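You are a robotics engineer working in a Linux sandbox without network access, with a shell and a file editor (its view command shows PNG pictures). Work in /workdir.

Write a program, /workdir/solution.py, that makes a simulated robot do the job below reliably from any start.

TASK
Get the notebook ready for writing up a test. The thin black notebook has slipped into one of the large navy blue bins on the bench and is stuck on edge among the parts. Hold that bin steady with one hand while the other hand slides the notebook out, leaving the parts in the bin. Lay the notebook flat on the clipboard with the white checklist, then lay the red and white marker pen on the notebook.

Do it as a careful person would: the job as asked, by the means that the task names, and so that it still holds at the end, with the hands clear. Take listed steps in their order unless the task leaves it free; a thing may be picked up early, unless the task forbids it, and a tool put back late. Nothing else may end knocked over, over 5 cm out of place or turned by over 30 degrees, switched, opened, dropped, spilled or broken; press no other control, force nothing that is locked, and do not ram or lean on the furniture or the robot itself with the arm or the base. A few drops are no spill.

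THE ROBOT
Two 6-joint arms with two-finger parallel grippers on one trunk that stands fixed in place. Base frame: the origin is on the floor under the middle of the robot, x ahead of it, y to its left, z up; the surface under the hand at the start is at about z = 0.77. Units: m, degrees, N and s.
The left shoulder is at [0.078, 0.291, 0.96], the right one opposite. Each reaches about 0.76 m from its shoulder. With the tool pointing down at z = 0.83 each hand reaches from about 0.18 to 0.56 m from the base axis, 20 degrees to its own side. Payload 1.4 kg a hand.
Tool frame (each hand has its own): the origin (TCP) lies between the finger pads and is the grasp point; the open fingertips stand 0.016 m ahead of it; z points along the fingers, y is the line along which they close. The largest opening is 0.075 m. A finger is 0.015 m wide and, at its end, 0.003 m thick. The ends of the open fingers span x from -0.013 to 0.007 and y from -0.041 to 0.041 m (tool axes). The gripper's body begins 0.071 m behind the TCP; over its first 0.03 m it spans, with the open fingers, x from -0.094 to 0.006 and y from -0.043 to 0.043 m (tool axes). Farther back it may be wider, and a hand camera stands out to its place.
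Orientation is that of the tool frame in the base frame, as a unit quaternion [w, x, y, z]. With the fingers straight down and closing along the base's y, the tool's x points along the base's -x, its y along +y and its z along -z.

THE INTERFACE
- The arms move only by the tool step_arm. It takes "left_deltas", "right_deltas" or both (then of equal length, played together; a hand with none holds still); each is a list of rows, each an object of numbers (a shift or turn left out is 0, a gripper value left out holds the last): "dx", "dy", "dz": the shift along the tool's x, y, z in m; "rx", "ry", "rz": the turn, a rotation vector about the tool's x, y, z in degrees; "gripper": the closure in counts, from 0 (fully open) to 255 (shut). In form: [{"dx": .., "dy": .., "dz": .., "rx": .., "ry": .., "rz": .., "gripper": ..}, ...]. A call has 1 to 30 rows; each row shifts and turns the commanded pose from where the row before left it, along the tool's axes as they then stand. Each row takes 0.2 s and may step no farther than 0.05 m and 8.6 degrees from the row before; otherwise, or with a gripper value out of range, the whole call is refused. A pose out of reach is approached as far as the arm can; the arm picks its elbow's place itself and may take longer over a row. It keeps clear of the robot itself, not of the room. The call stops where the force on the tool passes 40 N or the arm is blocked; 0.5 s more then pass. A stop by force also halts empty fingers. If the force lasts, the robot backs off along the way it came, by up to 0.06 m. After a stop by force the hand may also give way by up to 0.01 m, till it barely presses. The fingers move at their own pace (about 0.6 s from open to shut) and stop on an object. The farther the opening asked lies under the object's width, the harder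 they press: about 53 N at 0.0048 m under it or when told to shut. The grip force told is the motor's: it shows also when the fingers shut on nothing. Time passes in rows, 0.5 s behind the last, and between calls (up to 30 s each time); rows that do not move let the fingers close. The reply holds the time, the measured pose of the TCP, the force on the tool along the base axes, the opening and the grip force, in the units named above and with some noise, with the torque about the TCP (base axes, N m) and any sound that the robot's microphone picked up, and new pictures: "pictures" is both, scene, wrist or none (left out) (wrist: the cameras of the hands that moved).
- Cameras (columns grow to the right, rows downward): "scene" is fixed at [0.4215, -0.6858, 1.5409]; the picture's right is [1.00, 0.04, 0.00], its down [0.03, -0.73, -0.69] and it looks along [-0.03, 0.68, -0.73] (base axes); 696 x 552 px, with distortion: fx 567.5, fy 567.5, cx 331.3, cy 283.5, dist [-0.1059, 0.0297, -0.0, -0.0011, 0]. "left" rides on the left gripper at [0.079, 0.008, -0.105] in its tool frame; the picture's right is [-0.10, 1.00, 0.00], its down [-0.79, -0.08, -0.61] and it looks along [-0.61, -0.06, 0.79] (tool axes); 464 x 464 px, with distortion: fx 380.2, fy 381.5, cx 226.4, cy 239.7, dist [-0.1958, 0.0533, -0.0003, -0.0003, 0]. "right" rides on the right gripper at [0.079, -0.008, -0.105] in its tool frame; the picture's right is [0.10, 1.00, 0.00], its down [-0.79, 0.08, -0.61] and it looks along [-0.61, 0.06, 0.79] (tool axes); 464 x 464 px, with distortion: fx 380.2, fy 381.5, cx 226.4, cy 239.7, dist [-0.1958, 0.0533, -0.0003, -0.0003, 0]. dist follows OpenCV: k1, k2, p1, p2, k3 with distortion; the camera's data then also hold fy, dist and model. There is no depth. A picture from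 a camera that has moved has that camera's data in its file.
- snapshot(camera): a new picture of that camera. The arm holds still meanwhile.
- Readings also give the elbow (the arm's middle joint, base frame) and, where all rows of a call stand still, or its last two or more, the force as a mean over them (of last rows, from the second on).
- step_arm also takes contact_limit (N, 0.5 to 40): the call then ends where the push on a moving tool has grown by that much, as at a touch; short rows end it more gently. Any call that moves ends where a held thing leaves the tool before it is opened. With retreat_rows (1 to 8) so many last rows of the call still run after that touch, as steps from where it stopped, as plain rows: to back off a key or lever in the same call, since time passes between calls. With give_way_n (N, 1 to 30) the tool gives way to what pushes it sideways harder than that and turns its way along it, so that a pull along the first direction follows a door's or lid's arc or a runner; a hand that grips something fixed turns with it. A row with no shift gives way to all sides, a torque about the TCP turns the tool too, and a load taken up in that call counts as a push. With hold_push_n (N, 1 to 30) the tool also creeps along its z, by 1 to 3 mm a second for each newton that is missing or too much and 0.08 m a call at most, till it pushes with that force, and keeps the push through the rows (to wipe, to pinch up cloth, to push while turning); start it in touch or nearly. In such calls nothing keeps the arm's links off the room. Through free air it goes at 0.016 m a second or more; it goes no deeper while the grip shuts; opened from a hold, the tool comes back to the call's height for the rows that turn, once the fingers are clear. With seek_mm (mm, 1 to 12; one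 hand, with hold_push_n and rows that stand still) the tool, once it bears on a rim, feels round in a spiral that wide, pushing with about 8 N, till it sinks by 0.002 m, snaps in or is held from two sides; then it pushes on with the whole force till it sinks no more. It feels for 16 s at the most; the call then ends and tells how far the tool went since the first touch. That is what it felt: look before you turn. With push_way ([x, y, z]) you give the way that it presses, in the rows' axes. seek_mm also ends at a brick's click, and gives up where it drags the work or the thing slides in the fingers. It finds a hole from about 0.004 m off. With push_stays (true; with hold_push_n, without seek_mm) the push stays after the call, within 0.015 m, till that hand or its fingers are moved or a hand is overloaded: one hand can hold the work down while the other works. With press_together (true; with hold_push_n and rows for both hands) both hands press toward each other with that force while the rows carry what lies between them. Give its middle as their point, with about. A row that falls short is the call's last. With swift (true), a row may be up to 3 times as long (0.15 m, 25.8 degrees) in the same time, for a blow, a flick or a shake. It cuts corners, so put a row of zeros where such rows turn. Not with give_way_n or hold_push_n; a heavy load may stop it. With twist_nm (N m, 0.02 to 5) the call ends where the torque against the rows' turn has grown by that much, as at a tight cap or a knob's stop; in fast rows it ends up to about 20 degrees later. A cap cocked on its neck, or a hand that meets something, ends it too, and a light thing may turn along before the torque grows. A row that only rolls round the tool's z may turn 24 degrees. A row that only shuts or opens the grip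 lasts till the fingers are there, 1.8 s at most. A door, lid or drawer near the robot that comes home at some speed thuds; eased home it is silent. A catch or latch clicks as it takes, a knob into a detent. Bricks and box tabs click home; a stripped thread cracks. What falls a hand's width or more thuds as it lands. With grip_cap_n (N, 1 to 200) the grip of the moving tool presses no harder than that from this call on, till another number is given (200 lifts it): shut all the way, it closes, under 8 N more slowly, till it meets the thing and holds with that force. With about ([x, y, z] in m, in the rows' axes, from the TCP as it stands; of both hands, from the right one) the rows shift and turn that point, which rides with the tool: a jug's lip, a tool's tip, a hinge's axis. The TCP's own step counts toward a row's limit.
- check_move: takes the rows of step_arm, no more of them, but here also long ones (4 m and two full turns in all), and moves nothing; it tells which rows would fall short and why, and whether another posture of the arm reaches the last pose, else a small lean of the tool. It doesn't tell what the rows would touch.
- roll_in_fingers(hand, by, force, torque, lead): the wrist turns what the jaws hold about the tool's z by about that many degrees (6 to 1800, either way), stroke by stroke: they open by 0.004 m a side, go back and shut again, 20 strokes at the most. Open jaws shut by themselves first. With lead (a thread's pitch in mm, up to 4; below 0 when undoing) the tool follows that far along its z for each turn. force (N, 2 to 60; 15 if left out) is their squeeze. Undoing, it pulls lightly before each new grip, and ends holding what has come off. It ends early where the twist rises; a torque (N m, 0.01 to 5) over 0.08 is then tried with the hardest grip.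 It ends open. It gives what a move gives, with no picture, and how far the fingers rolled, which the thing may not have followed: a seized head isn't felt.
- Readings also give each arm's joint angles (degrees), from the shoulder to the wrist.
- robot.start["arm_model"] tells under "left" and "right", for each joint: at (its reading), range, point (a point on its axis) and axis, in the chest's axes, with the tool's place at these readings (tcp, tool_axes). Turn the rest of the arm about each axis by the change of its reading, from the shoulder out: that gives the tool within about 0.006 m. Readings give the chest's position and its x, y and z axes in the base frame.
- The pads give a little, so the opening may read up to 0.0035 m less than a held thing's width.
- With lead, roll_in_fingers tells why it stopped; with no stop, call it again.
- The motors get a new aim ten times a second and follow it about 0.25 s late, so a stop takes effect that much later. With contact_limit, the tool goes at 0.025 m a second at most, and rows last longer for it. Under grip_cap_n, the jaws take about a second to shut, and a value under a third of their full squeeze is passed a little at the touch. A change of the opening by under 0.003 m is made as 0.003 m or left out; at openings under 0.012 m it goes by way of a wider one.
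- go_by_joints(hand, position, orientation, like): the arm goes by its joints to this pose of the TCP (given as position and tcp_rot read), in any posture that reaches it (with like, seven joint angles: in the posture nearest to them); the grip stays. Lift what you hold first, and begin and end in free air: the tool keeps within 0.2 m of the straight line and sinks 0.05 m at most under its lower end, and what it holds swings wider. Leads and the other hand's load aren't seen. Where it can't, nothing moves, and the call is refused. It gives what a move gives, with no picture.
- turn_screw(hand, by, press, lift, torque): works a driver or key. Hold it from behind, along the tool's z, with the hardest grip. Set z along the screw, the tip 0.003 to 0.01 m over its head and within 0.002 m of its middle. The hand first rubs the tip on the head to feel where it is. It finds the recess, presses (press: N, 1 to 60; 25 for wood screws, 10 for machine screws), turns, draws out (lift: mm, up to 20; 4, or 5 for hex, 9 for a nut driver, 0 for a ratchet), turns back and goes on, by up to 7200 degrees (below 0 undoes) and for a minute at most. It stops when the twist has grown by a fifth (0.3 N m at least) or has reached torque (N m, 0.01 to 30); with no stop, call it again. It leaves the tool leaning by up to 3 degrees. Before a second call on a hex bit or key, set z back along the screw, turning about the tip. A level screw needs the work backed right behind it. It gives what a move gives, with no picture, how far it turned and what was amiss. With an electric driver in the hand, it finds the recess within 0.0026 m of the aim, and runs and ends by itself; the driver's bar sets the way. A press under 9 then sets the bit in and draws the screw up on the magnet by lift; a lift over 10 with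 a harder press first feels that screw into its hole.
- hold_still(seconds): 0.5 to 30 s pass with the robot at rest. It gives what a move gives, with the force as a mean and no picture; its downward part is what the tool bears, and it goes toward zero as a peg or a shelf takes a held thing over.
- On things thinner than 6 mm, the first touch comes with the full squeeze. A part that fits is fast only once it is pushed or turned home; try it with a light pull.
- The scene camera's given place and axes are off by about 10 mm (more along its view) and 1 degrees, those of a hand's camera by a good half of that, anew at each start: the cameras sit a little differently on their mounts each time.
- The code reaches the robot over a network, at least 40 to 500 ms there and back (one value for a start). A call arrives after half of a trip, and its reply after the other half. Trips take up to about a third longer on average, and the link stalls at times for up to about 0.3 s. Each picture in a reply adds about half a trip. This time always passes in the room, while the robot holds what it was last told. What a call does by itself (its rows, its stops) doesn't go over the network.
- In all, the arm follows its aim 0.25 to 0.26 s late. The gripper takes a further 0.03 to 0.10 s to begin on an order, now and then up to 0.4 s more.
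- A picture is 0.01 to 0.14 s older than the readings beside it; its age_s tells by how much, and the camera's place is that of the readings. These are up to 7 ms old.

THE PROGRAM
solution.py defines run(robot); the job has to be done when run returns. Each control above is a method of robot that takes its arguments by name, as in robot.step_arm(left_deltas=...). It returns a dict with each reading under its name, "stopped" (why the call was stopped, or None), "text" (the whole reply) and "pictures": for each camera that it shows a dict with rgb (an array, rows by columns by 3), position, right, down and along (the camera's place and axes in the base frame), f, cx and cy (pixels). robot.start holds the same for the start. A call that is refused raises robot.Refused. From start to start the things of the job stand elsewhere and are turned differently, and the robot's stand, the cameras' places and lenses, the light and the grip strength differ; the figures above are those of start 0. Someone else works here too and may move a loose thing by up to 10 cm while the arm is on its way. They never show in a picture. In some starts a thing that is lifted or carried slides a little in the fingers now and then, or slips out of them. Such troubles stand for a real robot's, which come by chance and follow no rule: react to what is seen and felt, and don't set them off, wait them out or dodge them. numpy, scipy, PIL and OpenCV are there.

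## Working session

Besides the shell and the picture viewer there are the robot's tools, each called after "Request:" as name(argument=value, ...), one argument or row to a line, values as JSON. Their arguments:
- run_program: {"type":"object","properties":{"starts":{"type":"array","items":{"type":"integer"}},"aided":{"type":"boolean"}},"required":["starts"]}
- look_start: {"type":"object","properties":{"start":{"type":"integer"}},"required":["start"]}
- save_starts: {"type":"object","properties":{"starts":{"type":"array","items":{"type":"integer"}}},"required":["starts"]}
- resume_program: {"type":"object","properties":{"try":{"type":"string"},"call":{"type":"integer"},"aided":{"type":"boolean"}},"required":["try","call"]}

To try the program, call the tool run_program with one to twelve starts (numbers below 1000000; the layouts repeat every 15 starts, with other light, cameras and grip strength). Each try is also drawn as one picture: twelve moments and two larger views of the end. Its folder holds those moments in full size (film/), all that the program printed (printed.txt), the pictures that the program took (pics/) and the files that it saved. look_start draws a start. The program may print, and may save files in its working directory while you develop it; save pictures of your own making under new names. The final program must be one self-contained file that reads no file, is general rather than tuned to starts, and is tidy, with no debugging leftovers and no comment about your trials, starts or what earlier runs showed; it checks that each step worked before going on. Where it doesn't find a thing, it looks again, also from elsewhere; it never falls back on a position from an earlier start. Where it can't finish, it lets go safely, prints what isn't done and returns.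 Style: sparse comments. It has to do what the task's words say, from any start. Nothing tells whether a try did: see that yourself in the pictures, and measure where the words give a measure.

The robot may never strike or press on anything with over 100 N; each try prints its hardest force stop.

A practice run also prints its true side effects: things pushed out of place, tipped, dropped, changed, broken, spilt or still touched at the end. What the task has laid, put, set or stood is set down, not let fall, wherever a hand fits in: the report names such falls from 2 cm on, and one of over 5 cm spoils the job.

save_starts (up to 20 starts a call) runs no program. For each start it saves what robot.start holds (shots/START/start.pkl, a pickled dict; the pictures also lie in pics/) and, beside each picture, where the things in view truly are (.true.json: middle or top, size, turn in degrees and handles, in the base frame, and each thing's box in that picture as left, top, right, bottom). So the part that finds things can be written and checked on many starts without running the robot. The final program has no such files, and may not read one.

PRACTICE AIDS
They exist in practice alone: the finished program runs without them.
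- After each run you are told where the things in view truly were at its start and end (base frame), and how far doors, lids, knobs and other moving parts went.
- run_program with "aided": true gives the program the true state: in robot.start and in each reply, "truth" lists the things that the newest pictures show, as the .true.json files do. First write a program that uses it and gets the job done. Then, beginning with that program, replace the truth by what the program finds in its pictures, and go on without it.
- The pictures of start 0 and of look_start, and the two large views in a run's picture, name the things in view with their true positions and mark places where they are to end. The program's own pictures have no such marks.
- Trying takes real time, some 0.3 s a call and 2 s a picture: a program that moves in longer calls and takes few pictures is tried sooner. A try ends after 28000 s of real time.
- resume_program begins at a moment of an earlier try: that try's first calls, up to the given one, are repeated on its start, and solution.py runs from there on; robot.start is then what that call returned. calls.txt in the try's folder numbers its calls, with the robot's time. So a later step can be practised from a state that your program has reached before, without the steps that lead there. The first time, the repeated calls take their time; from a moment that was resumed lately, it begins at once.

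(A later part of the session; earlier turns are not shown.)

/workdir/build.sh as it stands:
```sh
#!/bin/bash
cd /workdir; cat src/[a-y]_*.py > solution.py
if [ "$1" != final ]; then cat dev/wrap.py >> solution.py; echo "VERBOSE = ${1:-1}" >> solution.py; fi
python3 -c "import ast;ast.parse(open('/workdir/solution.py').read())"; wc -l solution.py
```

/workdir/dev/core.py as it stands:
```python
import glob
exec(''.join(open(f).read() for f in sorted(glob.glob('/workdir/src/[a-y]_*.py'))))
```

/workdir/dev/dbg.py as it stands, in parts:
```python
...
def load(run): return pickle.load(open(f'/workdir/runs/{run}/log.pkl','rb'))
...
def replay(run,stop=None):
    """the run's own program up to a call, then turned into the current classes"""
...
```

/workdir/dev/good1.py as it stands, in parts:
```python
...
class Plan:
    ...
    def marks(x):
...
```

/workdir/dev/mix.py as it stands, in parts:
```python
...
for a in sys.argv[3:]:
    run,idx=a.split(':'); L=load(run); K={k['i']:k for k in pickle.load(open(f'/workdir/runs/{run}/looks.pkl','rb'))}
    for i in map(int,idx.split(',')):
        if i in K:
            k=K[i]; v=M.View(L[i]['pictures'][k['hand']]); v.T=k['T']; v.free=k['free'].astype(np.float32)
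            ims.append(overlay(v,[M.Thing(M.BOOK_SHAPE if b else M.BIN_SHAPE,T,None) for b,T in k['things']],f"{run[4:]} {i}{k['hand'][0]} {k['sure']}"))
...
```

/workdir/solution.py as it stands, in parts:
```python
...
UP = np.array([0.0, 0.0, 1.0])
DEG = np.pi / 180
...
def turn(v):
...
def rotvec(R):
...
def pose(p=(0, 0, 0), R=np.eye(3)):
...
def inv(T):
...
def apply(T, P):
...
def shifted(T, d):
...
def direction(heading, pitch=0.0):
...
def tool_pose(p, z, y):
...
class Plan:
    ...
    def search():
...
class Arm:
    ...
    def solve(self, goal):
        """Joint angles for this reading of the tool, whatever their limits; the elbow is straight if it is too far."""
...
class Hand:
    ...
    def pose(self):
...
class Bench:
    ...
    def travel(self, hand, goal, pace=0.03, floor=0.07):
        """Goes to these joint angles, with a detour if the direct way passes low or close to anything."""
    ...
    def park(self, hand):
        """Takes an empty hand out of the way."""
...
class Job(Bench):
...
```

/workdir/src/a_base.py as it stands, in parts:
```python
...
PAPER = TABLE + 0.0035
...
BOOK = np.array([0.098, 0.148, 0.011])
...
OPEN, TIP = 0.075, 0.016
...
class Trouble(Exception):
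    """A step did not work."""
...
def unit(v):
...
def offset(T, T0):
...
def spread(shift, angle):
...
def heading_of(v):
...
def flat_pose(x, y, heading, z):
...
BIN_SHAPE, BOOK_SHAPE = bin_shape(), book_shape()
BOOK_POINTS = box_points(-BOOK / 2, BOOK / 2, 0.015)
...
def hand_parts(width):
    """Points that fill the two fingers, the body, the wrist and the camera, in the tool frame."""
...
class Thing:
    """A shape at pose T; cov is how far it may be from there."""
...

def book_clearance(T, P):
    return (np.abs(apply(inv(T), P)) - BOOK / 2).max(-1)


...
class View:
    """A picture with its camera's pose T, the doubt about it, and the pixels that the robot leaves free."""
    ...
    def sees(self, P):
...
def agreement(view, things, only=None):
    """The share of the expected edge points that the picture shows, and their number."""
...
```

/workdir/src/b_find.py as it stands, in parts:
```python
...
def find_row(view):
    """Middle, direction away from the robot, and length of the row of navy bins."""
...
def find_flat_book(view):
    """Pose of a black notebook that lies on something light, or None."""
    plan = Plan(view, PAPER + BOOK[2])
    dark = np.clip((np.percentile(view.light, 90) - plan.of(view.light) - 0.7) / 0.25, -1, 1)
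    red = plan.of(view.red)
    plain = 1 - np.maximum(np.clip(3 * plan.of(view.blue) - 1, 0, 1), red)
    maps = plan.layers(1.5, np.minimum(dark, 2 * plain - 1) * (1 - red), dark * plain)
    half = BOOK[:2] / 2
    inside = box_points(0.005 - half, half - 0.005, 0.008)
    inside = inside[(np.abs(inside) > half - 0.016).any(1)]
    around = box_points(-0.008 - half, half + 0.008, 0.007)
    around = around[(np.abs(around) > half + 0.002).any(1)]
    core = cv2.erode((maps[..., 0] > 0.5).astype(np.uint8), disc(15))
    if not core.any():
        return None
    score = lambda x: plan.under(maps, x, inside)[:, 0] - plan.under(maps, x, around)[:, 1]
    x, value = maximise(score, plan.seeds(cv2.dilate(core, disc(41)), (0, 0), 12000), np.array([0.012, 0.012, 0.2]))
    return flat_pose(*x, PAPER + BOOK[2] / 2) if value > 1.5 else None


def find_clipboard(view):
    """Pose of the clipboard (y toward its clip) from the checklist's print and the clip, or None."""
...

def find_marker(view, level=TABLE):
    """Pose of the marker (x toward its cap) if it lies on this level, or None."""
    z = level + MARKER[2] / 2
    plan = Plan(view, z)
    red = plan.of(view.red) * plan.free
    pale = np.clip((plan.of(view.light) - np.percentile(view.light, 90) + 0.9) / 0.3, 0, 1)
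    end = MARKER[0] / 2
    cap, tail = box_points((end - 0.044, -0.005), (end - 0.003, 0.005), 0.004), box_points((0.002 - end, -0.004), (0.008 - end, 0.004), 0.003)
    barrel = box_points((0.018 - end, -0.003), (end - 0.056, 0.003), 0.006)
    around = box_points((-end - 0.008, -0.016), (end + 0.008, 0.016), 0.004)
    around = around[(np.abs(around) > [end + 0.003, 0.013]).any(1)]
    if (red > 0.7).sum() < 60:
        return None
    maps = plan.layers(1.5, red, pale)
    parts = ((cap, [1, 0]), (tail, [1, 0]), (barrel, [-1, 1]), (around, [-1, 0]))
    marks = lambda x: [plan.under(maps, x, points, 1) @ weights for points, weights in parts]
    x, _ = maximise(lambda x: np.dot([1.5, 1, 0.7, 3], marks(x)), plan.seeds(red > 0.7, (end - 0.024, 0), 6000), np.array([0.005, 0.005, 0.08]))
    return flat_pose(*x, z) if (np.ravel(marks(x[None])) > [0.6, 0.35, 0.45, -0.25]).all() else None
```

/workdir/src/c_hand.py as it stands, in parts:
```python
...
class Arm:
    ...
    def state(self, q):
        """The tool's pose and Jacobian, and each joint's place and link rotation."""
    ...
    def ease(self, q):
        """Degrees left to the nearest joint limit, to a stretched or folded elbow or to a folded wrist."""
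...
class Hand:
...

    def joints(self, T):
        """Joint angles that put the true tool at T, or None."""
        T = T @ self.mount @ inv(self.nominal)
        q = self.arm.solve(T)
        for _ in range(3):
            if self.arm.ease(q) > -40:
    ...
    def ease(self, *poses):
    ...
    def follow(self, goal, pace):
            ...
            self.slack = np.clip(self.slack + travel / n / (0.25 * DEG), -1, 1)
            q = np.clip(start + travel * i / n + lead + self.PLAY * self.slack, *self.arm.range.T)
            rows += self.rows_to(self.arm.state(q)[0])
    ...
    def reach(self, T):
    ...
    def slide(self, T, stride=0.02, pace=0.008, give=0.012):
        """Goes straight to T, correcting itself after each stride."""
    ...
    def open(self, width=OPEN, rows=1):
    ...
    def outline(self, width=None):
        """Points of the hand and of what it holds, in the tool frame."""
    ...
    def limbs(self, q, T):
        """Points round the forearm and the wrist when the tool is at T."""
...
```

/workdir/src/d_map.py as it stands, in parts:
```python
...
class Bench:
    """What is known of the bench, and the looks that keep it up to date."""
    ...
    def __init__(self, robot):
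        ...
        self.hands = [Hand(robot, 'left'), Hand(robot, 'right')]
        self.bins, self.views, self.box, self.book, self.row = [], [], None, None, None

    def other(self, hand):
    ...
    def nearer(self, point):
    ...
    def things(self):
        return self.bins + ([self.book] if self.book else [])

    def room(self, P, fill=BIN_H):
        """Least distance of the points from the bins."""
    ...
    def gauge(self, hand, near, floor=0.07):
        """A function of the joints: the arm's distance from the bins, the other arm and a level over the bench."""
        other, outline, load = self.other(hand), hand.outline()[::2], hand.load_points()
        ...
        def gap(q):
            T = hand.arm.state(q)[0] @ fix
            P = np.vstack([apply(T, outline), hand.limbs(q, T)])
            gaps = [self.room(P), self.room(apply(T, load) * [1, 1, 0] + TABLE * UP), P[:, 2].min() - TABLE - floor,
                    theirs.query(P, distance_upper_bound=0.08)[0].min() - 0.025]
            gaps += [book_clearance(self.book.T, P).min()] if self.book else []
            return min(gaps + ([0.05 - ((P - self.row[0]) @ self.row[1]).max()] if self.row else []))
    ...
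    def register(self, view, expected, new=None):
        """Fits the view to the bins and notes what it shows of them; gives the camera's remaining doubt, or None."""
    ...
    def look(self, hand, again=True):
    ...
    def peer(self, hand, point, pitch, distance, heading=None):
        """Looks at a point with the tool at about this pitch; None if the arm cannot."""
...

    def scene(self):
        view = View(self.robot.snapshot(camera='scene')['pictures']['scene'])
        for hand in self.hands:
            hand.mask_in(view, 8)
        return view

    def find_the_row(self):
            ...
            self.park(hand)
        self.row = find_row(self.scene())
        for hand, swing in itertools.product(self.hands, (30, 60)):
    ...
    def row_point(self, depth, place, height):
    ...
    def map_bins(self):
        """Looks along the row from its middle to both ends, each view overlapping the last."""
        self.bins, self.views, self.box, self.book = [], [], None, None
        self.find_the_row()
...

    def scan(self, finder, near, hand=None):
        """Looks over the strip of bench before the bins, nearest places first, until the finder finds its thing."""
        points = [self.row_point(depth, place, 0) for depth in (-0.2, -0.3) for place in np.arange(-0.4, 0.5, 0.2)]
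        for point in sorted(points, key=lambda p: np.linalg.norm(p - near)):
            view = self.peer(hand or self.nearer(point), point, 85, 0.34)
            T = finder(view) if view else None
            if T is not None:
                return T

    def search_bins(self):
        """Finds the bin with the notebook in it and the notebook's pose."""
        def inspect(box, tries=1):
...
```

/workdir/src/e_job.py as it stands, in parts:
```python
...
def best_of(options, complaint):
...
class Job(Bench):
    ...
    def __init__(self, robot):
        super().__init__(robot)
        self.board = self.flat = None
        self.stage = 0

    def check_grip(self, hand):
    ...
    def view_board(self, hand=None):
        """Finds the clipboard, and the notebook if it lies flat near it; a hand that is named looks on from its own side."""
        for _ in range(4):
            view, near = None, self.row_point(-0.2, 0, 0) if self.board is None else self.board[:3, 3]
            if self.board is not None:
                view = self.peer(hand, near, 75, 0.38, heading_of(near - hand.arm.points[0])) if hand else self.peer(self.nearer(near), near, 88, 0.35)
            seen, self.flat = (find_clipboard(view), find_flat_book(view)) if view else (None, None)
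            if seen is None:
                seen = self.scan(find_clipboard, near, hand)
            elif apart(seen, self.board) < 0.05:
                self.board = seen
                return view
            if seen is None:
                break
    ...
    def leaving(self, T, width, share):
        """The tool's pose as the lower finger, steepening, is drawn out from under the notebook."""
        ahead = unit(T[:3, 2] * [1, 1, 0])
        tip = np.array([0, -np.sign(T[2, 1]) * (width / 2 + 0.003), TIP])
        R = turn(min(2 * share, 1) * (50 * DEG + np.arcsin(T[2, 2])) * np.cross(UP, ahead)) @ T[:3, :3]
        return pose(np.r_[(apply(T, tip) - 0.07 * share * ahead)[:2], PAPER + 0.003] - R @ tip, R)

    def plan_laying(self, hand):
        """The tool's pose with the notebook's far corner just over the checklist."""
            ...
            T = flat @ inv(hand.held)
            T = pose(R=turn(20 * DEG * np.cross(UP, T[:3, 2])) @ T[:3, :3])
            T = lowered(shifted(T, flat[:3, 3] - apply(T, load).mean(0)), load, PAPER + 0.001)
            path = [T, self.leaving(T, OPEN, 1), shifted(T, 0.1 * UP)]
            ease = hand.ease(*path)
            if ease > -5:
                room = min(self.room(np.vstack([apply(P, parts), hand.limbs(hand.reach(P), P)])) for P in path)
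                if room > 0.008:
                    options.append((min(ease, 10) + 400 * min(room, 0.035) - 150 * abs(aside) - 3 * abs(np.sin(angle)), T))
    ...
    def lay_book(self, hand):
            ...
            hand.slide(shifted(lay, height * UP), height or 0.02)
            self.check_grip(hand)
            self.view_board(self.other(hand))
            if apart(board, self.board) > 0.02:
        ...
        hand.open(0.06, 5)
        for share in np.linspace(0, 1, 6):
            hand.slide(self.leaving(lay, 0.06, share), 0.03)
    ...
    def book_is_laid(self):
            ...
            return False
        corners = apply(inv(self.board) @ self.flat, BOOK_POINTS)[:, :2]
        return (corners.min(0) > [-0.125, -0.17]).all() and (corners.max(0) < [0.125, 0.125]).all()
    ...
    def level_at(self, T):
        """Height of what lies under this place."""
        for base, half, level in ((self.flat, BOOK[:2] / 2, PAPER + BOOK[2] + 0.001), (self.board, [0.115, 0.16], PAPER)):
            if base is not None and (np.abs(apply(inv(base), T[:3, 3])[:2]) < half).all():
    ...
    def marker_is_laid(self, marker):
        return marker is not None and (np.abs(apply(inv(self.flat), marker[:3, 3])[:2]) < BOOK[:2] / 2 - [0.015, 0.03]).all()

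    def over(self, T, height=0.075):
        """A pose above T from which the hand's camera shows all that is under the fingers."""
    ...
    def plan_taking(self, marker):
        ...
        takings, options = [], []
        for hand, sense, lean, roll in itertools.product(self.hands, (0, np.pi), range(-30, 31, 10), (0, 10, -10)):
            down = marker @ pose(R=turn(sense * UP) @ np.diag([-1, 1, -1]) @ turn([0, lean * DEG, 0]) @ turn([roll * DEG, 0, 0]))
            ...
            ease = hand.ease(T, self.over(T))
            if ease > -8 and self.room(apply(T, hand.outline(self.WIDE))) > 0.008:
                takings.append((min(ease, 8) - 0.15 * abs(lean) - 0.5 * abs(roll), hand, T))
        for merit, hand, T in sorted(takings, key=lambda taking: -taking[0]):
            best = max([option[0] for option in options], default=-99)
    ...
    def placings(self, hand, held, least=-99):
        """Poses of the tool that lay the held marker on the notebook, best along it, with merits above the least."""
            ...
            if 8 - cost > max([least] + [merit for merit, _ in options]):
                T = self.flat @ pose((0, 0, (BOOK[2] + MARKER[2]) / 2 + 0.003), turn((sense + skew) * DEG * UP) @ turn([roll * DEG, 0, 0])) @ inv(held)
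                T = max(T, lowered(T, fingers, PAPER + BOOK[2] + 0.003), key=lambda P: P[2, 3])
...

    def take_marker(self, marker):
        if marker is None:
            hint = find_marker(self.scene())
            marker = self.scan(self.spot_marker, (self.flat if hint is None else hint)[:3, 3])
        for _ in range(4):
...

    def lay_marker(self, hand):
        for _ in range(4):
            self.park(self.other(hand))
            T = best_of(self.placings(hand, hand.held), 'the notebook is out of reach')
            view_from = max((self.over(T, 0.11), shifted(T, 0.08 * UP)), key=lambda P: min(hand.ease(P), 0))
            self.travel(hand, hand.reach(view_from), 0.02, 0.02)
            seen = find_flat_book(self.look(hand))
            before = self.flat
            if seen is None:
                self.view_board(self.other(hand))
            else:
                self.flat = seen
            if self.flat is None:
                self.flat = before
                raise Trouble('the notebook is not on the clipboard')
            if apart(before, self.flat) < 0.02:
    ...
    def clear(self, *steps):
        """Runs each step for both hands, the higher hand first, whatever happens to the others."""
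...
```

```bash
cd /workdir && cp solution.py dev/good3.py && cat src/[a-y]_*.py > solution.py && cat >> solution.py <<'E'


def run(robot):
    import re
    j = Job(robot); l, r = j.hands
    j.park(l); j.park(r)
    def rows(A, B):
        s = inv(A) @ B
        return dict(zip(('dx','dy','dz','rx','ry','rz'), map(float, np.r_[s[:3,3], rotvec(s[:3,:3])/DEG])))
    for head, pitch in ((67, 20), (67, 35)):
        R = tool_pose((0,0,0), direction(head*DEG, pitch*DEG), -UP if False else UP)
        if R[0,0] > 0: R = R @ pose(R=turn(np.pi*UP))
        S = shifted(R, (0.34,-0.22,0.95))
        j.travel(r, r.arm.solve(S))
        for y in (-0.28,-0.22,-0.16,-0.08):
            out = []
            for z in (0.81,0.83,0.85,0.87,0.89):
                A = shifted(R, (0.39,y,0.95)); B = shifted(R,(0.39,y,z))
                rr = [rows(r.read, A), rows(A,B)] + [rows(B, shifted(B,(-0.006,0,0)))]*27
                t = robot.check_move(right_deltas=rr)['text']
                m = re.search(r'row (\d+): ([^;]*)', t)
                if m:
                    k = int(m.group(1)); T = shifted(B, (-0.006*max(k-2,0),0,0))
                    out.append(f"z{z} x{T[0,3]:.3f} cam{apply(T,(0.1,0,-0.12)).round(3)} {'B' if 'body' in m.group(2) else m.group(2)[:12]}")
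                else: out.append(f'z{z} free')
            print(head, pitch, y, ' | '.join(out))
    print(t)
E
```

```text
(no output)
```

Request:
run_program(
  starts=[15],
)

```text
start 15: the program ran to its end; ended at 14 s after 44 calls; force stops 0; side effects: log book doesn't lie flat; picture: runs/016_start15/film.png
truly, at the start (base frame, m): large navy bin middle [0.714, 0.065, 0.82], turned -116.0 degrees; notebook middle [0.687, 0.088, 0.836], turned -98.0 degrees; clipboard middle [0.355, -0.168, 0.779], turned -26.0 degrees; marker pen middle [0.458, 0.092, 0.779], turned 16.0 degrees; small motor middle [0.502, -0.232, 0.811], turned -116.0 degrees; nylon bush middle [0.56, -0.111, 0.811], turned -116.0 degrees; small solenoid middle [0.433, -0.377, 0.811], turned -116.0 degrees; small solenoid middle [0.552, -0.255, 0.811], turned -116.0 degrees; small solenoid middle [0.595, -0.038, 0.811], turned -116.0 degrees; small motor middle [0.6, -0.155, 0.811], turned -116.0 degrees; large navy bin middle [0.553, -0.273, 0.82], turned -116.0 degrees; large navy bin middle [0.606, -0.16, 0.82], turned -116.0 degrees; nylon bush middle [0.489, -0.387, 0.811], turned -116.0 degrees; large navy bin middle [0.499, -0.386, 0.82], turned -116.0 degrees; nylon bush middle [0.598, -0.287, 0.811], turned -116.0 degrees; nylon bush middle [0.645, -0.062, 0.811], turned -116.0 degrees
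truly, at the end (base frame, m): large navy bin middle [0.714, 0.065, 0.82], turned -116.0 degrees; notebook middle [0.687, 0.088, 0.836], turned -98.0 degrees; clipboard middle [0.355, -0.168, 0.779], turned -26.0 degrees; marker pen middle [0.458, 0.092, 0.779], turned 16.0 degrees; small motor middle [0.502, -0.232, 0.811], turned -116.0 degrees; small solenoid middle [0.433, -0.377, 0.811], turned -116.0 degrees; small solenoid middle [0.552, -0.255, 0.811], turned -116.0 degrees; nylon bush middle [0.489, -0.387, 0.811], turned -116.0 degrees; large navy bin middle [0.553, -0.273, 0.82], turned -116.0 degrees; nylon bush middle [0.56, -0.111, 0.811], turned -116.0 degrees; large navy bin middle [0.499, -0.386, 0.82], turned -116.0 degrees; nylon bush middle [0.598, -0.287, 0.811], turned -116.0 degrees; small motor middle [0.6, -0.155, 0.811], turned -116.0 degrees; large navy bin middle [0.606, -0.16, 0.82], turned -116.0 degrees; small motor middle [0.537, -0.415, 0.811], turned -116.0 degrees; small solenoid middle [0.645, -0.189, 0.811], turned -116.0 degrees
67 20 -0.28 z0.81 x0.294 cam[ 0.158 -0.345  0.851] B | z0.83 x0.294 cam[ 0.158 -0.345  0.871] B | z0.85 x0.234 cam[ 0.098 -0.345  0.891] B | z0.87 x0.228 cam[ 0.092 -0.345  0.911] B | z0.89 free
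67 20 -0.22 z0.81 x0.294 cam[ 0.158 -0.285  0.851] B | z0.83 x0.294 cam[ 0.158 -0.285  0.871] B | z0.85 x0.234 cam[ 0.098 -0.285  0.891] B | z0.87 x0.234 cam[ 0.098 -0.285  0.911] B | z0.89 x0.246 cam[ 0.11  -0.285  0.931] B
67 20 -0.16 z0.81 x0.294 cam[ 0.158 -0.225  0.851] B | z0.83 x0.294 cam[ 0.158 -0.225  0.871] B | z0.85 x0.234 cam[ 0.098 -0.225  0.891] B | z0.87 free | z0.89 free
67 20 -0.08 z0.81 x0.294 cam[ 0.158 -0.145  0.851] B | z0.83 x0.294 cam[ 0.158 -0.145  0.871] B | z0.85 x0.228 cam[ 0.092 -0.145  0.891] joint 3, 4 a | z0.87 x0.228 cam[ 0.092 -0.145  0.911] joint 3 at i | z0.89 x0.228 cam[ 0.092 -0.145  0.931] joint 3 at i
67 35 -0.28 z0.81 x0.270 cam[ 0.14  -0.331  0.879] B | z0.83 free | z0.85 x0.228 cam[ 0.098 -0.331  0.919] B | z0.87 x0.240 cam[ 0.11  -0.331  0.939] B | z0.89 x0.246 cam[ 0.116 -0.331  0.959] B
67 35 -0.22 z0.81 x0.270 cam[ 0.14  -0.271  0.879] B | z0.83 x0.228 cam[ 0.098 -0.271  0.899] B | z0.85 x0.228 cam[ 0.098 -0.271  0.919] B | z0.87 x0.240 cam[ 0.11  -0.271  0.939] B | z0.89 x0.252 cam[ 0.122 -0.271  0.959] B
67 35 -0.16 z0.81 x0.276 cam[ 0.146 -0.211  0.879] B | z0.83 free | z0.85 free | z0.87 free | z0.89 free
67 35 -0.08 z0.81 x0.276 cam[ 0.146 -0.131  0.879] B | z0.83 free | z0.85 free | z0.87 free | z0.89 free
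every row is in reach
```

```bash
cd /workdir/dev && cat > t36.py <<'E'
from dbg import *
import core, glob, os, inspect
from core import *
src=open('/workdir/src/b_find.py').read(); src=src[src.index('def find_marker'):].replace("    return flat_pose(*x, z) if","    VAL.append((x, np.ravel(marks(x[None]))))\n    return flat_pose(*x, z) if")
VAL=[]; exec(src)
for d in sorted(glob.glob('/workdir/runs/01[45]*')):
    run=os.path.basename(d); L=load(run); n=0
    for k in pickle.load(open(d+'/looks.pkl','rb')):
        if k['stack'][:2]==['take_marker','look'] and n<1:
            n+=1; v=View(L[k['i']]['pictures'][k['hand']]); v.T=k['T']; v.free=k['free'].astype(np.float32); VAL.clear(); m=find_marker(v)
            x=VAL[0][0]; print(run,k['i'],k['hand'][0],k['sure'],'view',round(np.degrees(np.arccos(-unit(np.r_[x[:2],.78]-v.T[:3,3])[2]))),x[:2].round(3),round(x[2]/DEG),VAL[0][1].round(2))
E
python3 t36.py
```

```text
014_start16 131 r True view 34 [0.384 0.083] 176 [ 0.94  0.63  0.95 -0.05]
014_start18 131 l False view 28 [0.444 0.204] 33 [ 0.9   0.77  0.96 -0.02]
014_start20 119 l False view 28 [0.526 0.274] 110 [ 0.93  0.61  0.98 -0.02]
014_start28 123 r True view 40 [0.441 0.099] 25 [ 0.89  0.59  0.97 -0.01]
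015_start15 157 r True view 59 [0.496 0.087] 16 [ 0.4   0.94  0.89 -0.06]
015_start19 131 r True view 57 [0.421 0.126] 23 [ 0.79  0.89  0.92 -0.11]
015_start22 138 l False view 30 [0.474 0.194] -109 [ 0.93  0.51  0.98 -0.02]
015_start23 123 r True view 37 [0.399 0.051] 8 [ 0.72  0.92  0.98 -0.02]
015_start24 128 l True view 25 [0.526 0.158] -76 [ 0.9   0.7   0.98 -0.02]
015_start25 130 l True view 30 [0.493 0.195] -86 [ 0.89  0.74  0.98 -0.02]
015_start26 126 r False view 62 [0.433 0.157] 91 [ 0.48  0.89  0.95 -0.11]
015_start27 122 l True view 38 [0.531 0.067] 5 [ 0.81  0.84  0.97 -0.03]
015_start29 114 r True view 56 [ 0.513 -0.005] -172 [ 0.92  0.51  0.96 -0.09]
015_start33 120 l False view 30 [0.443 0.205] 32 [ 0.88  0.79  0.96 -0.02]
```

```bash
cd /workdir && python3 - <<'E'
p='src/a_base.py'; s=open(p).read()
s=s.replace('''def book_clearance(T, P):''','''def trunk_clearance(P):
    """Distance of points from the beam that carries the arms and from the shoulders on it."""
    shoulders = np.hypot(P[:, 0] - 0.06, np.abs(P[:, 1]) - 0.3) - 0.06
    return np.minimum(np.maximum(P[:, 0] - 0.148, P[:, 2] - 0.868), np.minimum(shoulders, P[:, 0] - 0.03))


def book_clearance(T, P):''')
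open(p,'w').write(s)

p='src/b_find.py'; s=open(p).read()
s=s.replace('''    return flat_pose(*x, PAPER + BOOK[2] / 2) if value > 1.5 else None''','''    T = flat_pose(*x, PAPER + BOOK[2] / 2)
    return T if value > 1.5 and view.sees(apply(T, BOOK_POINTS)).mean() > 0.8 else None''')
open(p,'w').write(s)

p='src/c_hand.py'; s=open(p).read()
s=s.replace("self.PLAY * self.slack, *self.arm.range.T)","self.PLAY * self.slack, *(self.arm.range + [DEG, -DEG]).T)")
s=s.replace('''    def joints(self, T):''','''    def reading(self, T):
        """How the tool will read when it truly is at T."""
        return self.arm.state(self.reach(T))[0]

    def joints(self, T):''')
open(p,'w').write(s)

p='src/d_map.py'; s=open(p).read()
s=s.replace("self.bins, self.views, self.box, self.book, self.row = [], [], None, None, None","self.bins, self.views = [], []\n        self.row = self.box = self.book = self.flat = None")
s=s.replace("return self.bins + ([self.book] if self.book else [])","return self.bins + [thing for thing in (self.book, self.flat) if thing]")
s=s.replace("the arm's distance from the bins, the other arm and a level over the bench","the arm's distance from the bins, the rest of the robot and a level over the bench")
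s=s.replace('''            T = hand.arm.state(q)[0] @ fix
''','''            read = hand.arm.state(q)[0]
            T = read @ fix
''')
s=s.replace('''[0].min() - 0.025]
''','''[0].min() - 0.025, trunk_clearance(apply(read, outline)).min() + 0.01]
''')
a=s.index("    def scan(self, finder"); b=s.index("    def search_bins(self):")
s=s[:a]+'''    def scan(self, finder, near, hand=None):
        """Looks over the strip of bench before the bins, nearest places first, until the finder finds its thing."""
        for depth in (-0.2, -0.3):
            points = [self.row_point(depth, place, 0) for place in np.arange(-0.4, 0.5, 0.2)]
            for point in sorted(points, key=lambda p: np.linalg.norm(p - near)):
                view = self.peer(hand or self.nearer(point), point, 85, 0.34)
                T = finder(view) if view else None
                if T is not None:
                    return T

'''+s[b:]
s=s.replace('''    def scene(self):
        view = View(''','''    def scene(self):
        for hand in self.hands:
            self.park(hand)
        view = View(''')
s=s.replace('''        for hand in self.hands:
            self.park(hand)
        self.row = find_row(self.scene())''','''        self.row = find_row(self.scene())''')
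s=s.replace("self.bins, self.views, self.box, self.book = [], [], None, None","self.bins, self.views = [], []\n        self.box = self.book = self.flat = None")
open(p,'w').write(s)

p='src/e_job.py'; s=open(p).read()
s=s.replace("        self.board = self.flat = None\n        self.stage = 0","        self.board, self.stage = None, 0")
s=s.replace('''            view, near = None, self.row_point(-0.2, 0, 0) if self.board is None else self.board[:3, 3]
''','''            view = self.flat = None
            near = self.row_point(-0.2, 0, 0) if self.board is None else self.board[:3, 3]
''')
s=s.replace('''            seen, self.flat = (find_clipboard(view), find_flat_book(view)) if view else (None, None)
''','''            seen = find_clipboard(view) if view else None
''')
s=s.replace('''                self.board = seen
                return view
''','''                self.board, flat = seen, find_flat_book(view)
                self.flat = None if flat is None else Thing(BOOK_SHAPE, flat, self.SHIFTY)
                return view
''')
s=s.replace('''        tip = np.array([0, -np.sign(T[2, 1]) * (width / 2 + 0.003), TIP])
        R = turn(min(2 * share, 1) * (50 * DEG + np.arcsin(T[2, 2])) * np.cross(UP, ahead)) @ T[:3, :3]
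        return pose(np.r_[(apply(T, tip) - 0.07 * share * ahead)[:2], PAPER + 0.003] - R @ tip, R)
''','''        tip, down = np.array([0, -np.sign(T[2, 1]) * (width / 2 + 0.003), TIP]), min(2 * share, 1)
        R = turn(down * (50 * DEG + np.arcsin(T[2, 2])) * np.cross(UP, ahead)) @ T[:3, :3]
        at = apply(T, tip) - 0.14 * max(share - 0.5, 0) * ahead
        return pose(at + down * (PAPER + 0.003 - at[2]) * UP - R @ tip, R)
''')
s=s.replace("turn(20 * DEG * np.cross(UP, T[:3, 2]))","turn(25 * DEG * np.cross(UP, T[:3, 2]))")
s=s.replace("path = [T, self.leaving(T, OPEN, 1), shifted(T, 0.1 * UP)]","path = [T, self.leaving(T, 0.06, 0.5), self.leaving(T, 0.06, 1), shifted(T, 0.1 * UP)]")
s=s.replace('''                room = min(self.room(np.vstack([apply(P, parts), hand.limbs(hand.reach(P), P)])) for P in path)
''','''                room = min(min(self.room(np.vstack([apply(P, parts), hand.limbs(hand.reach(P), P)])),
                               2 * trunk_clearance(apply(hand.reading(P), parts)).min()) for P in path)
''')
s=s.replace("for share in np.linspace(0, 1, 6):","for share in np.linspace(0.125, 1, 8):")
s=s.replace("apply(inv(self.board) @ self.flat, BOOK_POINTS)","apply(inv(self.board) @ self.flat.T, BOOK_POINTS)")
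s=s.replace("((self.flat, BOOK[:2] / 2,","((self.flat and self.flat.T, BOOK[:2] / 2,")
s=s.replace("apply(inv(self.flat), marker[:3, 3])","apply(inv(self.flat.T), marker[:3, 3])")
s=s.replace("T = self.flat @ pose((0, 0,","T = self.flat.T @ pose((0, 0,")
s=s.replace("(self.flat if hint is None else hint)","(self.flat.T if hint is None else hint)")
s=s.replace("range(-30, 31, 10), (0, 10, -10)):","range(-30, 31, 10), (0, 10, -10)):")
s=s.replace('''            if ease > -8 and self.room(apply(T, hand.outline(self.WIDE))) > 0.008:
                takings.append((min(ease, 8) - 0.15 * abs(lean) - 0.5 * abs(roll), hand, T))
''','''            if ease > -8 and T[2, 0] > -0.4 and self.room(apply(T, hand.outline(self.WIDE))) > 0.008:
                takings.append((min(ease, 8) - 0.15 * abs(lean) - 0.5 * abs(roll), hand, T))
''')
a=s.index("    def lay_marker(self, hand):"); b=s.index("        self.check_grip(hand)\n        hand.slide(T)")
s=s[:a]+'''    def lay_marker(self, hand):
        if self.flat is None:
            self.view_board(self.other(hand))
        if not self.book_is_laid():
            raise Trouble('the notebook is not on the clipboard')
        self.park(self.other(hand))
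        T = best_of(self.placings(hand, hand.held), 'the notebook is out of reach')
        self.travel(hand, hand.reach(max((self.over(T, 0.11), shifted(T, 0.08 * UP)), key=lambda P: min(hand.ease(P), 0))), 0.02, 0.02)
        share, count = agreement(self.look(hand), self.things(), self.flat)
        if share < 0.4 and count >= 40:
            self.flat = None
            raise Trouble('the notebook has moved')
        T = best_of(self.placings(hand, hand.held), 'the notebook is out of reach')
        self.travel(hand, hand.reach(shifted(T, 0.05 * UP)), 0.02, 0.02)
'''+s[b:]
open(p,'w').write(s)
E
sed -i 's/if self.book else ..)$/if self.book else "")/' dev/wrap.py
cd dev && cat > t37.py <<'E'
from dbg import *
from core import *
import glob,os,types
for d in sorted(glob.glob('/workdir/runs/01[45]*')):
    run=os.path.basename(d); L=load(run); K=pickle.load(open(d+'/looks.pkl','rb')); flat=None
    def view(k):
        v=View(L[k['i']]['pictures'][k['hand']]); v.T=k['T']; v.free=k['free'].astype(np.float32); return v
    for n,k in enumerate(K):
        if k['stack'][:2]==['view_board','peer']: last=k
        if k['stack'][:2]==['lay_marker','look']:
            flat=find_flat_book(view(last)); b=Bench.__new__(Bench); b.book=None; b.bins=[Thing(BIN_SHAPE,T,Bench.FIRM) for _,T in k['things']]; b.flat=Thing(BOOK_SHAPE,flat,Bench.SHIFTY)
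            v=view(k); v.cov=spread(0.005,0.8); T0=v.T; c=b.register(v,v.T)
            print(run,k['i'],k['hand'][0],k['sure'],c is not None,np.round(agreement(v,b.things(),b.flat),2),offset(v.T,T0)[:3]*1e3,offset(b.flat.T,flat)[:3]*1e3); break
E
python3 t37.py
```

```text
014_start16 148 r True True [ 0.98 47.  ] [-0.2286  0.0126 -0.8476] [-0.0478 -1.4793  0.0134]
014_start18 201 r True True [ 0.96 23.  ] [-0.1182  0.2192  0.3586] [ 0.1596 -1.9489  0.0003]
014_start20 132 l True True [ 0.92 48.  ] [0.2578 0.0519 0.7686] [-0.4217 -0.8708 -0.0033]
014_start28 137 r True True [ 0.96 45.  ] [ 0.1136  0.2059 -0.406 ] [ 0.232  -1.7307  0.0194]
015_start15 183 r True True [ 1. 28.] [-0.1652  0.7076  0.3461] [-0.288  -1.7511 -0.008 ]
015_start19 145 r True True [ 0.77 48.  ] [-0.7665  0.0999  1.1725] [ 0.9235  0.6894 -0.013 ]
015_start22 151 l False True [ 0.93 56.  ] [ 2.7417  3.9763 -1.8509] [ 0.8832 -1.0167 -0.0011]
015_start23 137 r True True [ 0.74 70.  ] [-0.782  -0.3827 -2.4115] [ 1.6265 -0.6353  0.0306]
015_start24 144 l False True [ 0.89 46.  ] [-2.164   2.9499 -4.8006] [ 1.1615 -1.7754  0.0167]
015_start25 143 l True True [ 0.94 86.  ] [-0.0152 -0.238  -0.9834] [ 1.1883  0.2999 -0.0026]
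015_start27 137 l True True [ 0.8 92. ] [ 0.0753  0.1611 -1.1362] [-0.1181 -0.7459  0.0071]
015_start29 135 r True True [ 0.69 78.  ] [ 0.2699  0.6549 -1.5997] [-2.6364 -2.4431  0.0103]
015_start33 137 l True True [ 0.91 81.  ] [-0.5386 -1.2665 -2.9104] [ 1.4302 -0.5334  0.0158]
```

```bash
cd /workdir && ./build.sh 0 && cd dev && cat > t30.py <<'E'
from dbg import *
from core import *
import time
j=replay(sys.argv[1],int(sys.argv[2])); l,r=j.hands; j.flat=None
t=time.time(); T=j.plan_laying(r); print(time.time()-t)
parts=np.vstack(hand_parts(OPEN))
for P in [T]+[j.leaving(T,.06,s) for s in (.25,.5,1)]: print(P[:3,3],round(heading_of(P[:,2])/DEG),(r.reach(P)/DEG).round(),round(j.room(apply(P,parts)),3),round(j.room(r.limbs(r.reach(P),P)),3),trunk_clearance(apply(r.reading(P),parts)).min().round(3))
E
python3 t30.py 015_start15 104; python3 t30.py 015_start26 95
```

```text
1453 solution.py
ended End() 104
1.2989625930786133
[ 0.3211 -0.1971  0.8432] 69 [-21.  24. 138.  16.  22.  -0.] 0.029 0.038 0.021
[ 0.3239 -0.1897  0.8274] 69 [-15.  19. 139.  12.  34.   9.] 0.031 0.052 0.03
[ 0.3267 -0.1828  0.81  ] 69 [ -8.  18. 138.  11.  47.  16.] 0.032 0.061 0.038
[ 0.3011 -0.2479  0.81  ] 69 [-23.  19. 136.  25.  46.  -4.] 0.027 0.049 0.022
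ended End() 95
1.2810795307159424
[ 0.3388 -0.2277  0.8444] 66 [-21.  20. 142.   7.  23.   9.] 0.031 0.048 0.021
[ 0.342  -0.2205  0.828 ] 66 [-15.  17. 141.   7.  37.  15.] 0.032 0.059 0.034
[ 0.3451 -0.2136  0.81  ] 66 [ -8.  16. 139.   9.  50.  21.] 0.032 0.065 0.042
[ 0.3166 -0.2776  0.81  ] 66 [-23.  17. 138.  22.  48.   1.] 0.032 0.058 0.02
```

Request:
run_program(
  starts=[32,36,39,40,41,48],
)

```text
start 32: the program ran to its end; ended at 258 s after 157 calls; force stops 0; side effects: none; picture: runs/017_start32/film.png
truly, at the start (base frame, m): large navy bin middle [0.714, 0.065, 0.82], turned -116.0 degrees; notebook middle [0.687, 0.088, 0.836], turned -98.0 degrees; clipboard middle [0.355, -0.168, 0.779], turned -26.0 degrees; marker pen middle [0.463, 0.13, 0.779], turned -36.0 degrees; small motor middle [0.502, -0.233, 0.811], turned -116.0 degrees; nylon bush middle [0.56, -0.111, 0.811], turned -116.0 degrees; small solenoid middle [0.433, -0.377, 0.811], turned -116.0 degrees; small solenoid middle [0.552, -0.255, 0.811], turned -116.0 degrees; small solenoid middle [0.595, -0.038, 0.811], turned -116.0 degrees; small motor middle [0.6, -0.155, 0.811], turned -116.0 degrees; small motor middle [0.654, 0.084, 0.811], turned -116.0 degrees; large navy bin middle [0.552, -0.273, 0.82], turned -116.0 degrees; large navy bin middle [0.606, -0.161, 0.82], turned -116.0 degrees; nylon bush middle [0.489, -0.387, 0.811], turned -116.0 degrees; large navy bin middle [0.498, -0.386, 0.82], turned -116.0 degrees; wide sky blue bin middle [0.657, 0.281, 0.805], turned -116.0 degrees
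truly, at the end (base frame, m): large navy bin middle [0.714, 0.064, 0.82], turned -116.0 degrees; notebook middle [0.355, -0.168, 0.78], turned -60.0 degrees; clipboard middle [0.355, -0.168, 0.779], turned -26.0 degrees; marker pen middle [0.356, -0.172, 0.796], turned -166.0 degrees; wooden strip middle [0.23, -0.48, 0.775], turned -116.0 degrees; small solenoid middle [0.433, -0.377, 0.811], turned -116.0 degrees; nylon bush middle [0.489, -0.387, 0.811], turned -116.0 degrees; large navy bin middle [0.498, -0.386, 0.82], turned -116.0 degrees; small motor middle [0.537, -0.415, 0.811], turned -116.0 degrees; small motor middle [0.502, -0.233, 0.811], turned -116.0 degrees; small solenoid middle [0.552, -0.255, 0.811], turned -116.0 degrees; large navy bin middle [0.552, -0.273, 0.82], turned -116.0 degrees; small sky blue bin middle [0.634, -0.496, 1.074], turned -116.0 degrees; nylon bush middle [0.598, -0.287, 0.811], turned -116.0 degrees
truly, parts that move: top workshop drawer slides from 0 (shut) to 400 (open) mm: 0 at the start, 0 to 0 on the way, 0 at the end
Done.
calls 158 time 258.4

start 36: the program ran to its end; ended at 270 s after 161 calls; force stops 0; side effects: none; picture: runs/017_start36/film.png
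truly, at the start (base frame, m): large navy bin middle [0.714, 0.065, 0.82], turned -116.0 degrees; notebook middle [0.687, 0.088, 0.836], turned -98.0 degrees; clipboard middle [0.355, -0.168, 0.779], turned -26.0 degrees; marker pen middle [0.485, 0.184, 0.779], turned 91.0 degrees; small solenoid middle [0.433, -0.377, 0.811], turned -116.0 degrees; nylon bush middle [0.489, -0.387, 0.811], turned -116.0 degrees; small motor middle [0.502, -0.232, 0.811], turned -116.0 degrees; large navy bin middle [0.499, -0.386, 0.82], turned -116.0 degrees; small solenoid middle [0.552, -0.255, 0.811], turned -116.0 degrees; large navy bin middle [0.553, -0.273, 0.82], turned -116.0 degrees; nylon bush middle [0.598, -0.287, 0.811], turned -116.0 degrees; nylon bush middle [0.56, -0.111, 0.811], turned -116.0 degrees; small motor middle [0.6, -0.155, 0.811], turned -116.0 degrees; wooden strip middle [0.23, -0.48, 0.775], turned -115.0 degrees; large navy bin middle [0.606, -0.16, 0.82], turned -116.0 degrees; small solenoid middle [0.645, -0.189, 0.811], turned -116.0 degrees
truly, at the end (base frame, m): large navy bin middle [0.715, 0.065, 0.82], turned -116.0 degrees; notebook middle [0.358, -0.166, 0.78], turned -60.0 degrees; clipboard middle [0.355, -0.168, 0.779], turned -25.0 degrees; marker pen middle [0.359, -0.169, 0.796], turned -151.0 degrees; wooden strip middle [0.23, -0.48, 0.775], turned -115.0 degrees; small solenoid middle [0.433, -0.377, 0.811], turned -116.0 degrees; nylon bush middle [0.489, -0.387, 0.811], turned -116.0 degrees; large navy bin middle [0.499, -0.386, 0.82], turned -116.0 degrees; small motor middle [0.537, -0.415, 0.811], turned -116.0 degrees; small motor middle [0.502, -0.232, 0.811], turned -116.0 degrees; small solenoid middle [0.552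, -0.255, 0.811], turned -116.0 degrees; large navy bin middle [0.553, -0.273, 0.82], turned -116.0 degrees; small sky blue bin middle [0.634, -0.496, 1.074], turned -116.0 degrees; nylon bush middle [0.598, -0.287, 0.811], turned -116.0 degrees
truly, parts that move: top workshop drawer slides from 0 (shut) to 400 (open) mm: 0 at the start, 0 to 0 on the way, 0 at the end; second workshop drawer slides from 0 (shut) to 400 (open) mm: 0 at the start, 0 to 0 on the way, 0 at the end
Done.
calls 162 time 270.3

start 39: the program ran to its end; ended at 331 s after 166 calls; force stops 0; side effects: none; picture: runs/017_start39/film.png
truly, at the start (base frame, m): large navy bin middle [0.714, 0.065, 0.82], turned -116.0 degrees; notebook middle [0.687, 0.088, 0.836], turned -98.0 degrees; clipboard middle [0.355, -0.168, 0.779], turned -26.0 degrees; marker pen middle [0.512, 0.152, 0.779], turned -74.0 degrees; small motor middle [0.502, -0.233, 0.811], turned -116.0 degrees; nylon bush middle [0.56, -0.111, 0.811], turned -116.0 degrees; small solenoid middle [0.552, -0.255, 0.811], turned -116.0 degrees; small solenoid middle [0.433, -0.377, 0.811], turned -116.0 degrees; small solenoid middle [0.595, -0.038, 0.811], turned -116.0 degrees; small motor middle [0.6, -0.155, 0.811], turned -116.0 degrees; large navy bin middle [0.552, -0.273, 0.82], turned -116.0 degrees; large navy bin middle [0.606, -0.161, 0.82], turned -116.0 degrees; nylon bush middle [0.489, -0.387, 0.811], turned -116.0 degrees; small motor middle [0.654, 0.084, 0.811], turned -116.0 degrees; nylon bush middle [0.645, -0.062, 0.811], turned -116.0 degrees; nylon bush middle [0.598, -0.287, 0.811], turned -116.0 degrees
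truly, at the end (base frame, m): large navy bin middle [0.715, 0.064, 0.82], turned -115.0 degrees; notebook middle [0.346, -0.16, 0.78], turned -81.0 degrees; clipboard middle [0.355, -0.168, 0.779], turned -26.0 degrees; marker pen middle [0.343, -0.156, 0.796], turned -171.0 degrees; wooden strip middle [0.23, -0.48, 0.775], turned -116.0 degrees; small solenoid middle [0.433, -0.377, 0.811], turned -116.0 degrees; nylon bush middle [0.489, -0.387, 0.811], turned -116.0 degrees; large navy bin middle [0.498, -0.386, 0.82], turned -116.0 degrees; small motor middle [0.537, -0.415, 0.811], turned -116.0 degrees; small motor middle [0.502, -0.233, 0.811], turned -116.0 degrees; small solenoid middle [0.552, -0.255, 0.811], turned -116.0 degrees; large navy bin middle [0.552, -0.273, 0.82], turned -116.0 degrees; small sky blue bin middle [0.634, -0.496, 1.074], turned -116.0 degrees; nylon bush middle [0.598, -0.287, 0.811], turned -116.0 degrees
truly, parts that move: top workshop drawer slides from 0 (shut) to 400 (open) mm: 0 at the start, 0 to 0 on the way, 0 at the end
Done.
calls 167 time 330.7

start 40: the program ran to its end; ended at 458 s after 274 calls; force stops 0; side effects: none; picture: runs/017_start40/film.png
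truly, at the start (base frame, m): large navy bin middle [0.714, 0.065, 0.82], turned -116.0 degrees; notebook middle [0.687, 0.088, 0.836], turned -98.0 degrees; clipboard middle [0.355, -0.168, 0.779], turned -26.0 degrees; marker pen middle [0.497, 0.198, 0.779], turned -87.0 degrees; small motor middle [0.502, -0.233, 0.811], turned -116.0 degrees; nylon bush middle [0.56, -0.111, 0.811], turned -116.0 degrees; small solenoid middle [0.433, -0.377, 0.811], turned -116.0 degrees; small solenoid middle [0.552, -0.255, 0.811], turned -116.0 degrees; small solenoid middle [0.595, -0.038, 0.811], turned -116.0 degrees; small motor middle [0.6, -0.155, 0.811], turned -116.0 degrees; large navy bin middle [0.552, -0.273, 0.82], turned -116.0 degrees; large navy bin middle [0.606, -0.161, 0.82], turned -116.0 degrees; nylon bush middle [0.489, -0.387, 0.811], turned -116.0 degrees
truly, at the end (base frame, m): large navy bin middle [0.713, 0.064, 0.82], turned -114.0 degrees; notebook middle [0.355, -0.164, 0.78], turned -61.0 degrees; clipboard middle [0.355, -0.168, 0.779], turned -26.0 degrees; marker pen middle [0.357, -0.164, 0.795], turned -152.0 degrees; wooden strip middle [0.23, -0.48, 0.775], turned -116.0 degrees; small solenoid middle [0.433, -0.377, 0.811], turned -116.0 degrees; nylon bush middle [0.489, -0.387, 0.811], turned -116.0 degrees; large navy bin middle [0.498, -0.386, 0.82], turned -116.0 degrees; small motor middle [0.537, -0.415, 0.811], turned -116.0 degrees; small motor middle [0.502, -0.233, 0.811], turned -116.0 degrees; small sky blue bin middle [0.634, -0.496, 1.074], turned -116.0 degrees; small solenoid middle [0.552, -0.255, 0.811], turned -116.0 degrees; large navy bin middle [0.552, -0.273, 0.82], turned -116.0 degrees; nylon bush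 middle [0.598, -0.287, 0.811], turned -116.0 degrees
truly, parts that move: top workshop drawer slides from 0 (shut) to 400 (open) mm: 0 at the start, 0 to 0 on the way, 0 at the end
Trouble: the right hand is held up
Trouble: the right hand is held up
Trouble: the left hand does not hold its load
Done.
calls 275 time 458.1

start 41: the program ran to its end; ended at 281 s after 178 calls; force stops 0; side effects: none; picture: runs/017_start41/film.png
truly, at the start (base frame, m): large navy bin middle [0.714, 0.065, 0.82], turned -116.0 degrees; notebook middle [0.687, 0.088, 0.836], turned -98.0 degrees; clipboard middle [0.355, -0.168, 0.779], turned -26.0 degrees; marker pen middle [0.436, 0.143, 0.779], turned 90.0 degrees; small solenoid middle [0.433, -0.377, 0.811], turned -116.0 degrees; nylon bush middle [0.489, -0.387, 0.811], turned -116.0 degrees; small motor middle [0.502, -0.232, 0.811], turned -116.0 degrees; large navy bin middle [0.499, -0.386, 0.82], turned -116.0 degrees; small solenoid middle [0.552, -0.255, 0.811], turned -116.0 degrees; large navy bin middle [0.553, -0.273, 0.82], turned -116.0 degrees; small motor middle [0.537, -0.415, 0.811], turned -116.0 degrees; nylon bush middle [0.598, -0.287, 0.811], turned -116.0 degrees; small motor middle [0.6, -0.155, 0.811], turned -116.0 degrees; nylon bush middle [0.56, -0.111, 0.811], turned -116.0 degrees; wooden strip middle [0.23, -0.48, 0.775], turned -115.0 degrees; large navy bin middle [0.606, -0.16, 0.82], turned -116.0 degrees
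truly, at the end (base frame, m): large navy bin middle [0.714, 0.064, 0.82], turned -115.0 degrees; notebook middle [0.361, -0.162, 0.78], turned -71.0 degrees; clipboard middle [0.355, -0.168, 0.779], turned -25.0 degrees; marker pen middle [0.363, -0.167, 0.796], turned -176.0 degrees; wooden strip middle [0.23, -0.48, 0.775], turned -115.0 degrees; small solenoid middle [0.433, -0.377, 0.811], turned -116.0 degrees; nylon bush middle [0.489, -0.387, 0.811], turned -116.0 degrees; large navy bin middle [0.499, -0.386, 0.82], turned -116.0 degrees; small motor middle [0.537, -0.415, 0.811], turned -116.0 degrees; small motor middle [0.502, -0.232, 0.811], turned -116.0 degrees; small solenoid middle [0.552, -0.255, 0.811], turned -116.0 degrees; large navy bin middle [0.553, -0.273, 0.82], turned -116.0 degrees; small sky blue bin middle [0.634, -0.496, 1.074], turned -116.0 degrees; nylon bush middle [0.598, -0.287, 0.811], turned -116.0 degrees
truly, parts that move: top workshop drawer slides from 0 (shut) to 400 (open) mm: 0 at the start, 0 to 0 on the way, 0 at the end
Done.
calls 179 time 280.6

start 48: the program ran to its end; ended at 310 s after 181 calls; force stops 0; side effects: none; picture: runs/017_start48/film.png
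truly, at the start (base frame, m): large navy bin middle [0.714, 0.065, 0.82], turned -116.0 degrees; notebook middle [0.687, 0.088, 0.836], turned -98.0 degrees; clipboard middle [0.355, -0.168, 0.779], turned -26.0 degrees; marker pen middle [0.464, 0.191, 0.779], turned 29.0 degrees; small solenoid middle [0.433, -0.377, 0.811], turned -116.0 degrees; nylon bush middle [0.489, -0.387, 0.811], turned -116.0 degrees; small motor middle [0.502, -0.232, 0.811], turned -116.0 degrees; large navy bin middle [0.499, -0.386, 0.82], turned -116.0 degrees; small solenoid middle [0.552, -0.255, 0.811], turned -116.0 degrees; large navy bin middle [0.553, -0.273, 0.82], turned -116.0 degrees; small motor middle [0.537, -0.415, 0.811], turned -116.0 degrees; nylon bush middle [0.598, -0.287, 0.811], turned -116.0 degrees; small motor middle [0.6, -0.155, 0.811], turned -116.0 degrees; nylon bush middle [0.56, -0.111, 0.811], turned -116.0 degrees; wooden strip middle [0.23, -0.48, 0.775], turned -115.0 degrees; large navy bin middle [0.606, -0.16, 0.82], turned -116.0 degrees
truly, at the end (base frame, m): large navy bin middle [0.715, 0.066, 0.82], turned -116.0 degrees; notebook middle [0.356, -0.157, 0.78], turned -72.0 degrees; clipboard middle [0.355, -0.168, 0.779], turned -26.0 degrees; marker pen middle [0.359, -0.161, 0.796], turned -177.0 degrees; wooden strip middle [0.23, -0.48, 0.775], turned -115.0 degrees; small solenoid middle [0.433, -0.377, 0.811], turned -116.0 degrees; nylon bush middle [0.489, -0.387, 0.811], turned -116.0 degrees; large navy bin middle [0.499, -0.386, 0.82], turned -116.0 degrees; small motor middle [0.537, -0.415, 0.811], turned -116.0 degrees; small motor middle [0.502, -0.232, 0.811], turned -116.0 degrees; small solenoid middle [0.552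, -0.255, 0.811], turned -116.0 degrees; large navy bin middle [0.553, -0.273, 0.82], turned -116.0 degrees; small sky blue bin middle [0.634, -0.496, 1.074], turned -116.0 degrees; nylon bush middle [0.598, -0.287, 0.811], turned -116.0 degrees
truly, parts that move: top workshop drawer slides from 0 (shut) to 400 (open) mm: 0 at the start, 0 to 0 on the way, 0 at the end
Done.
calls 182 time 309.6
```

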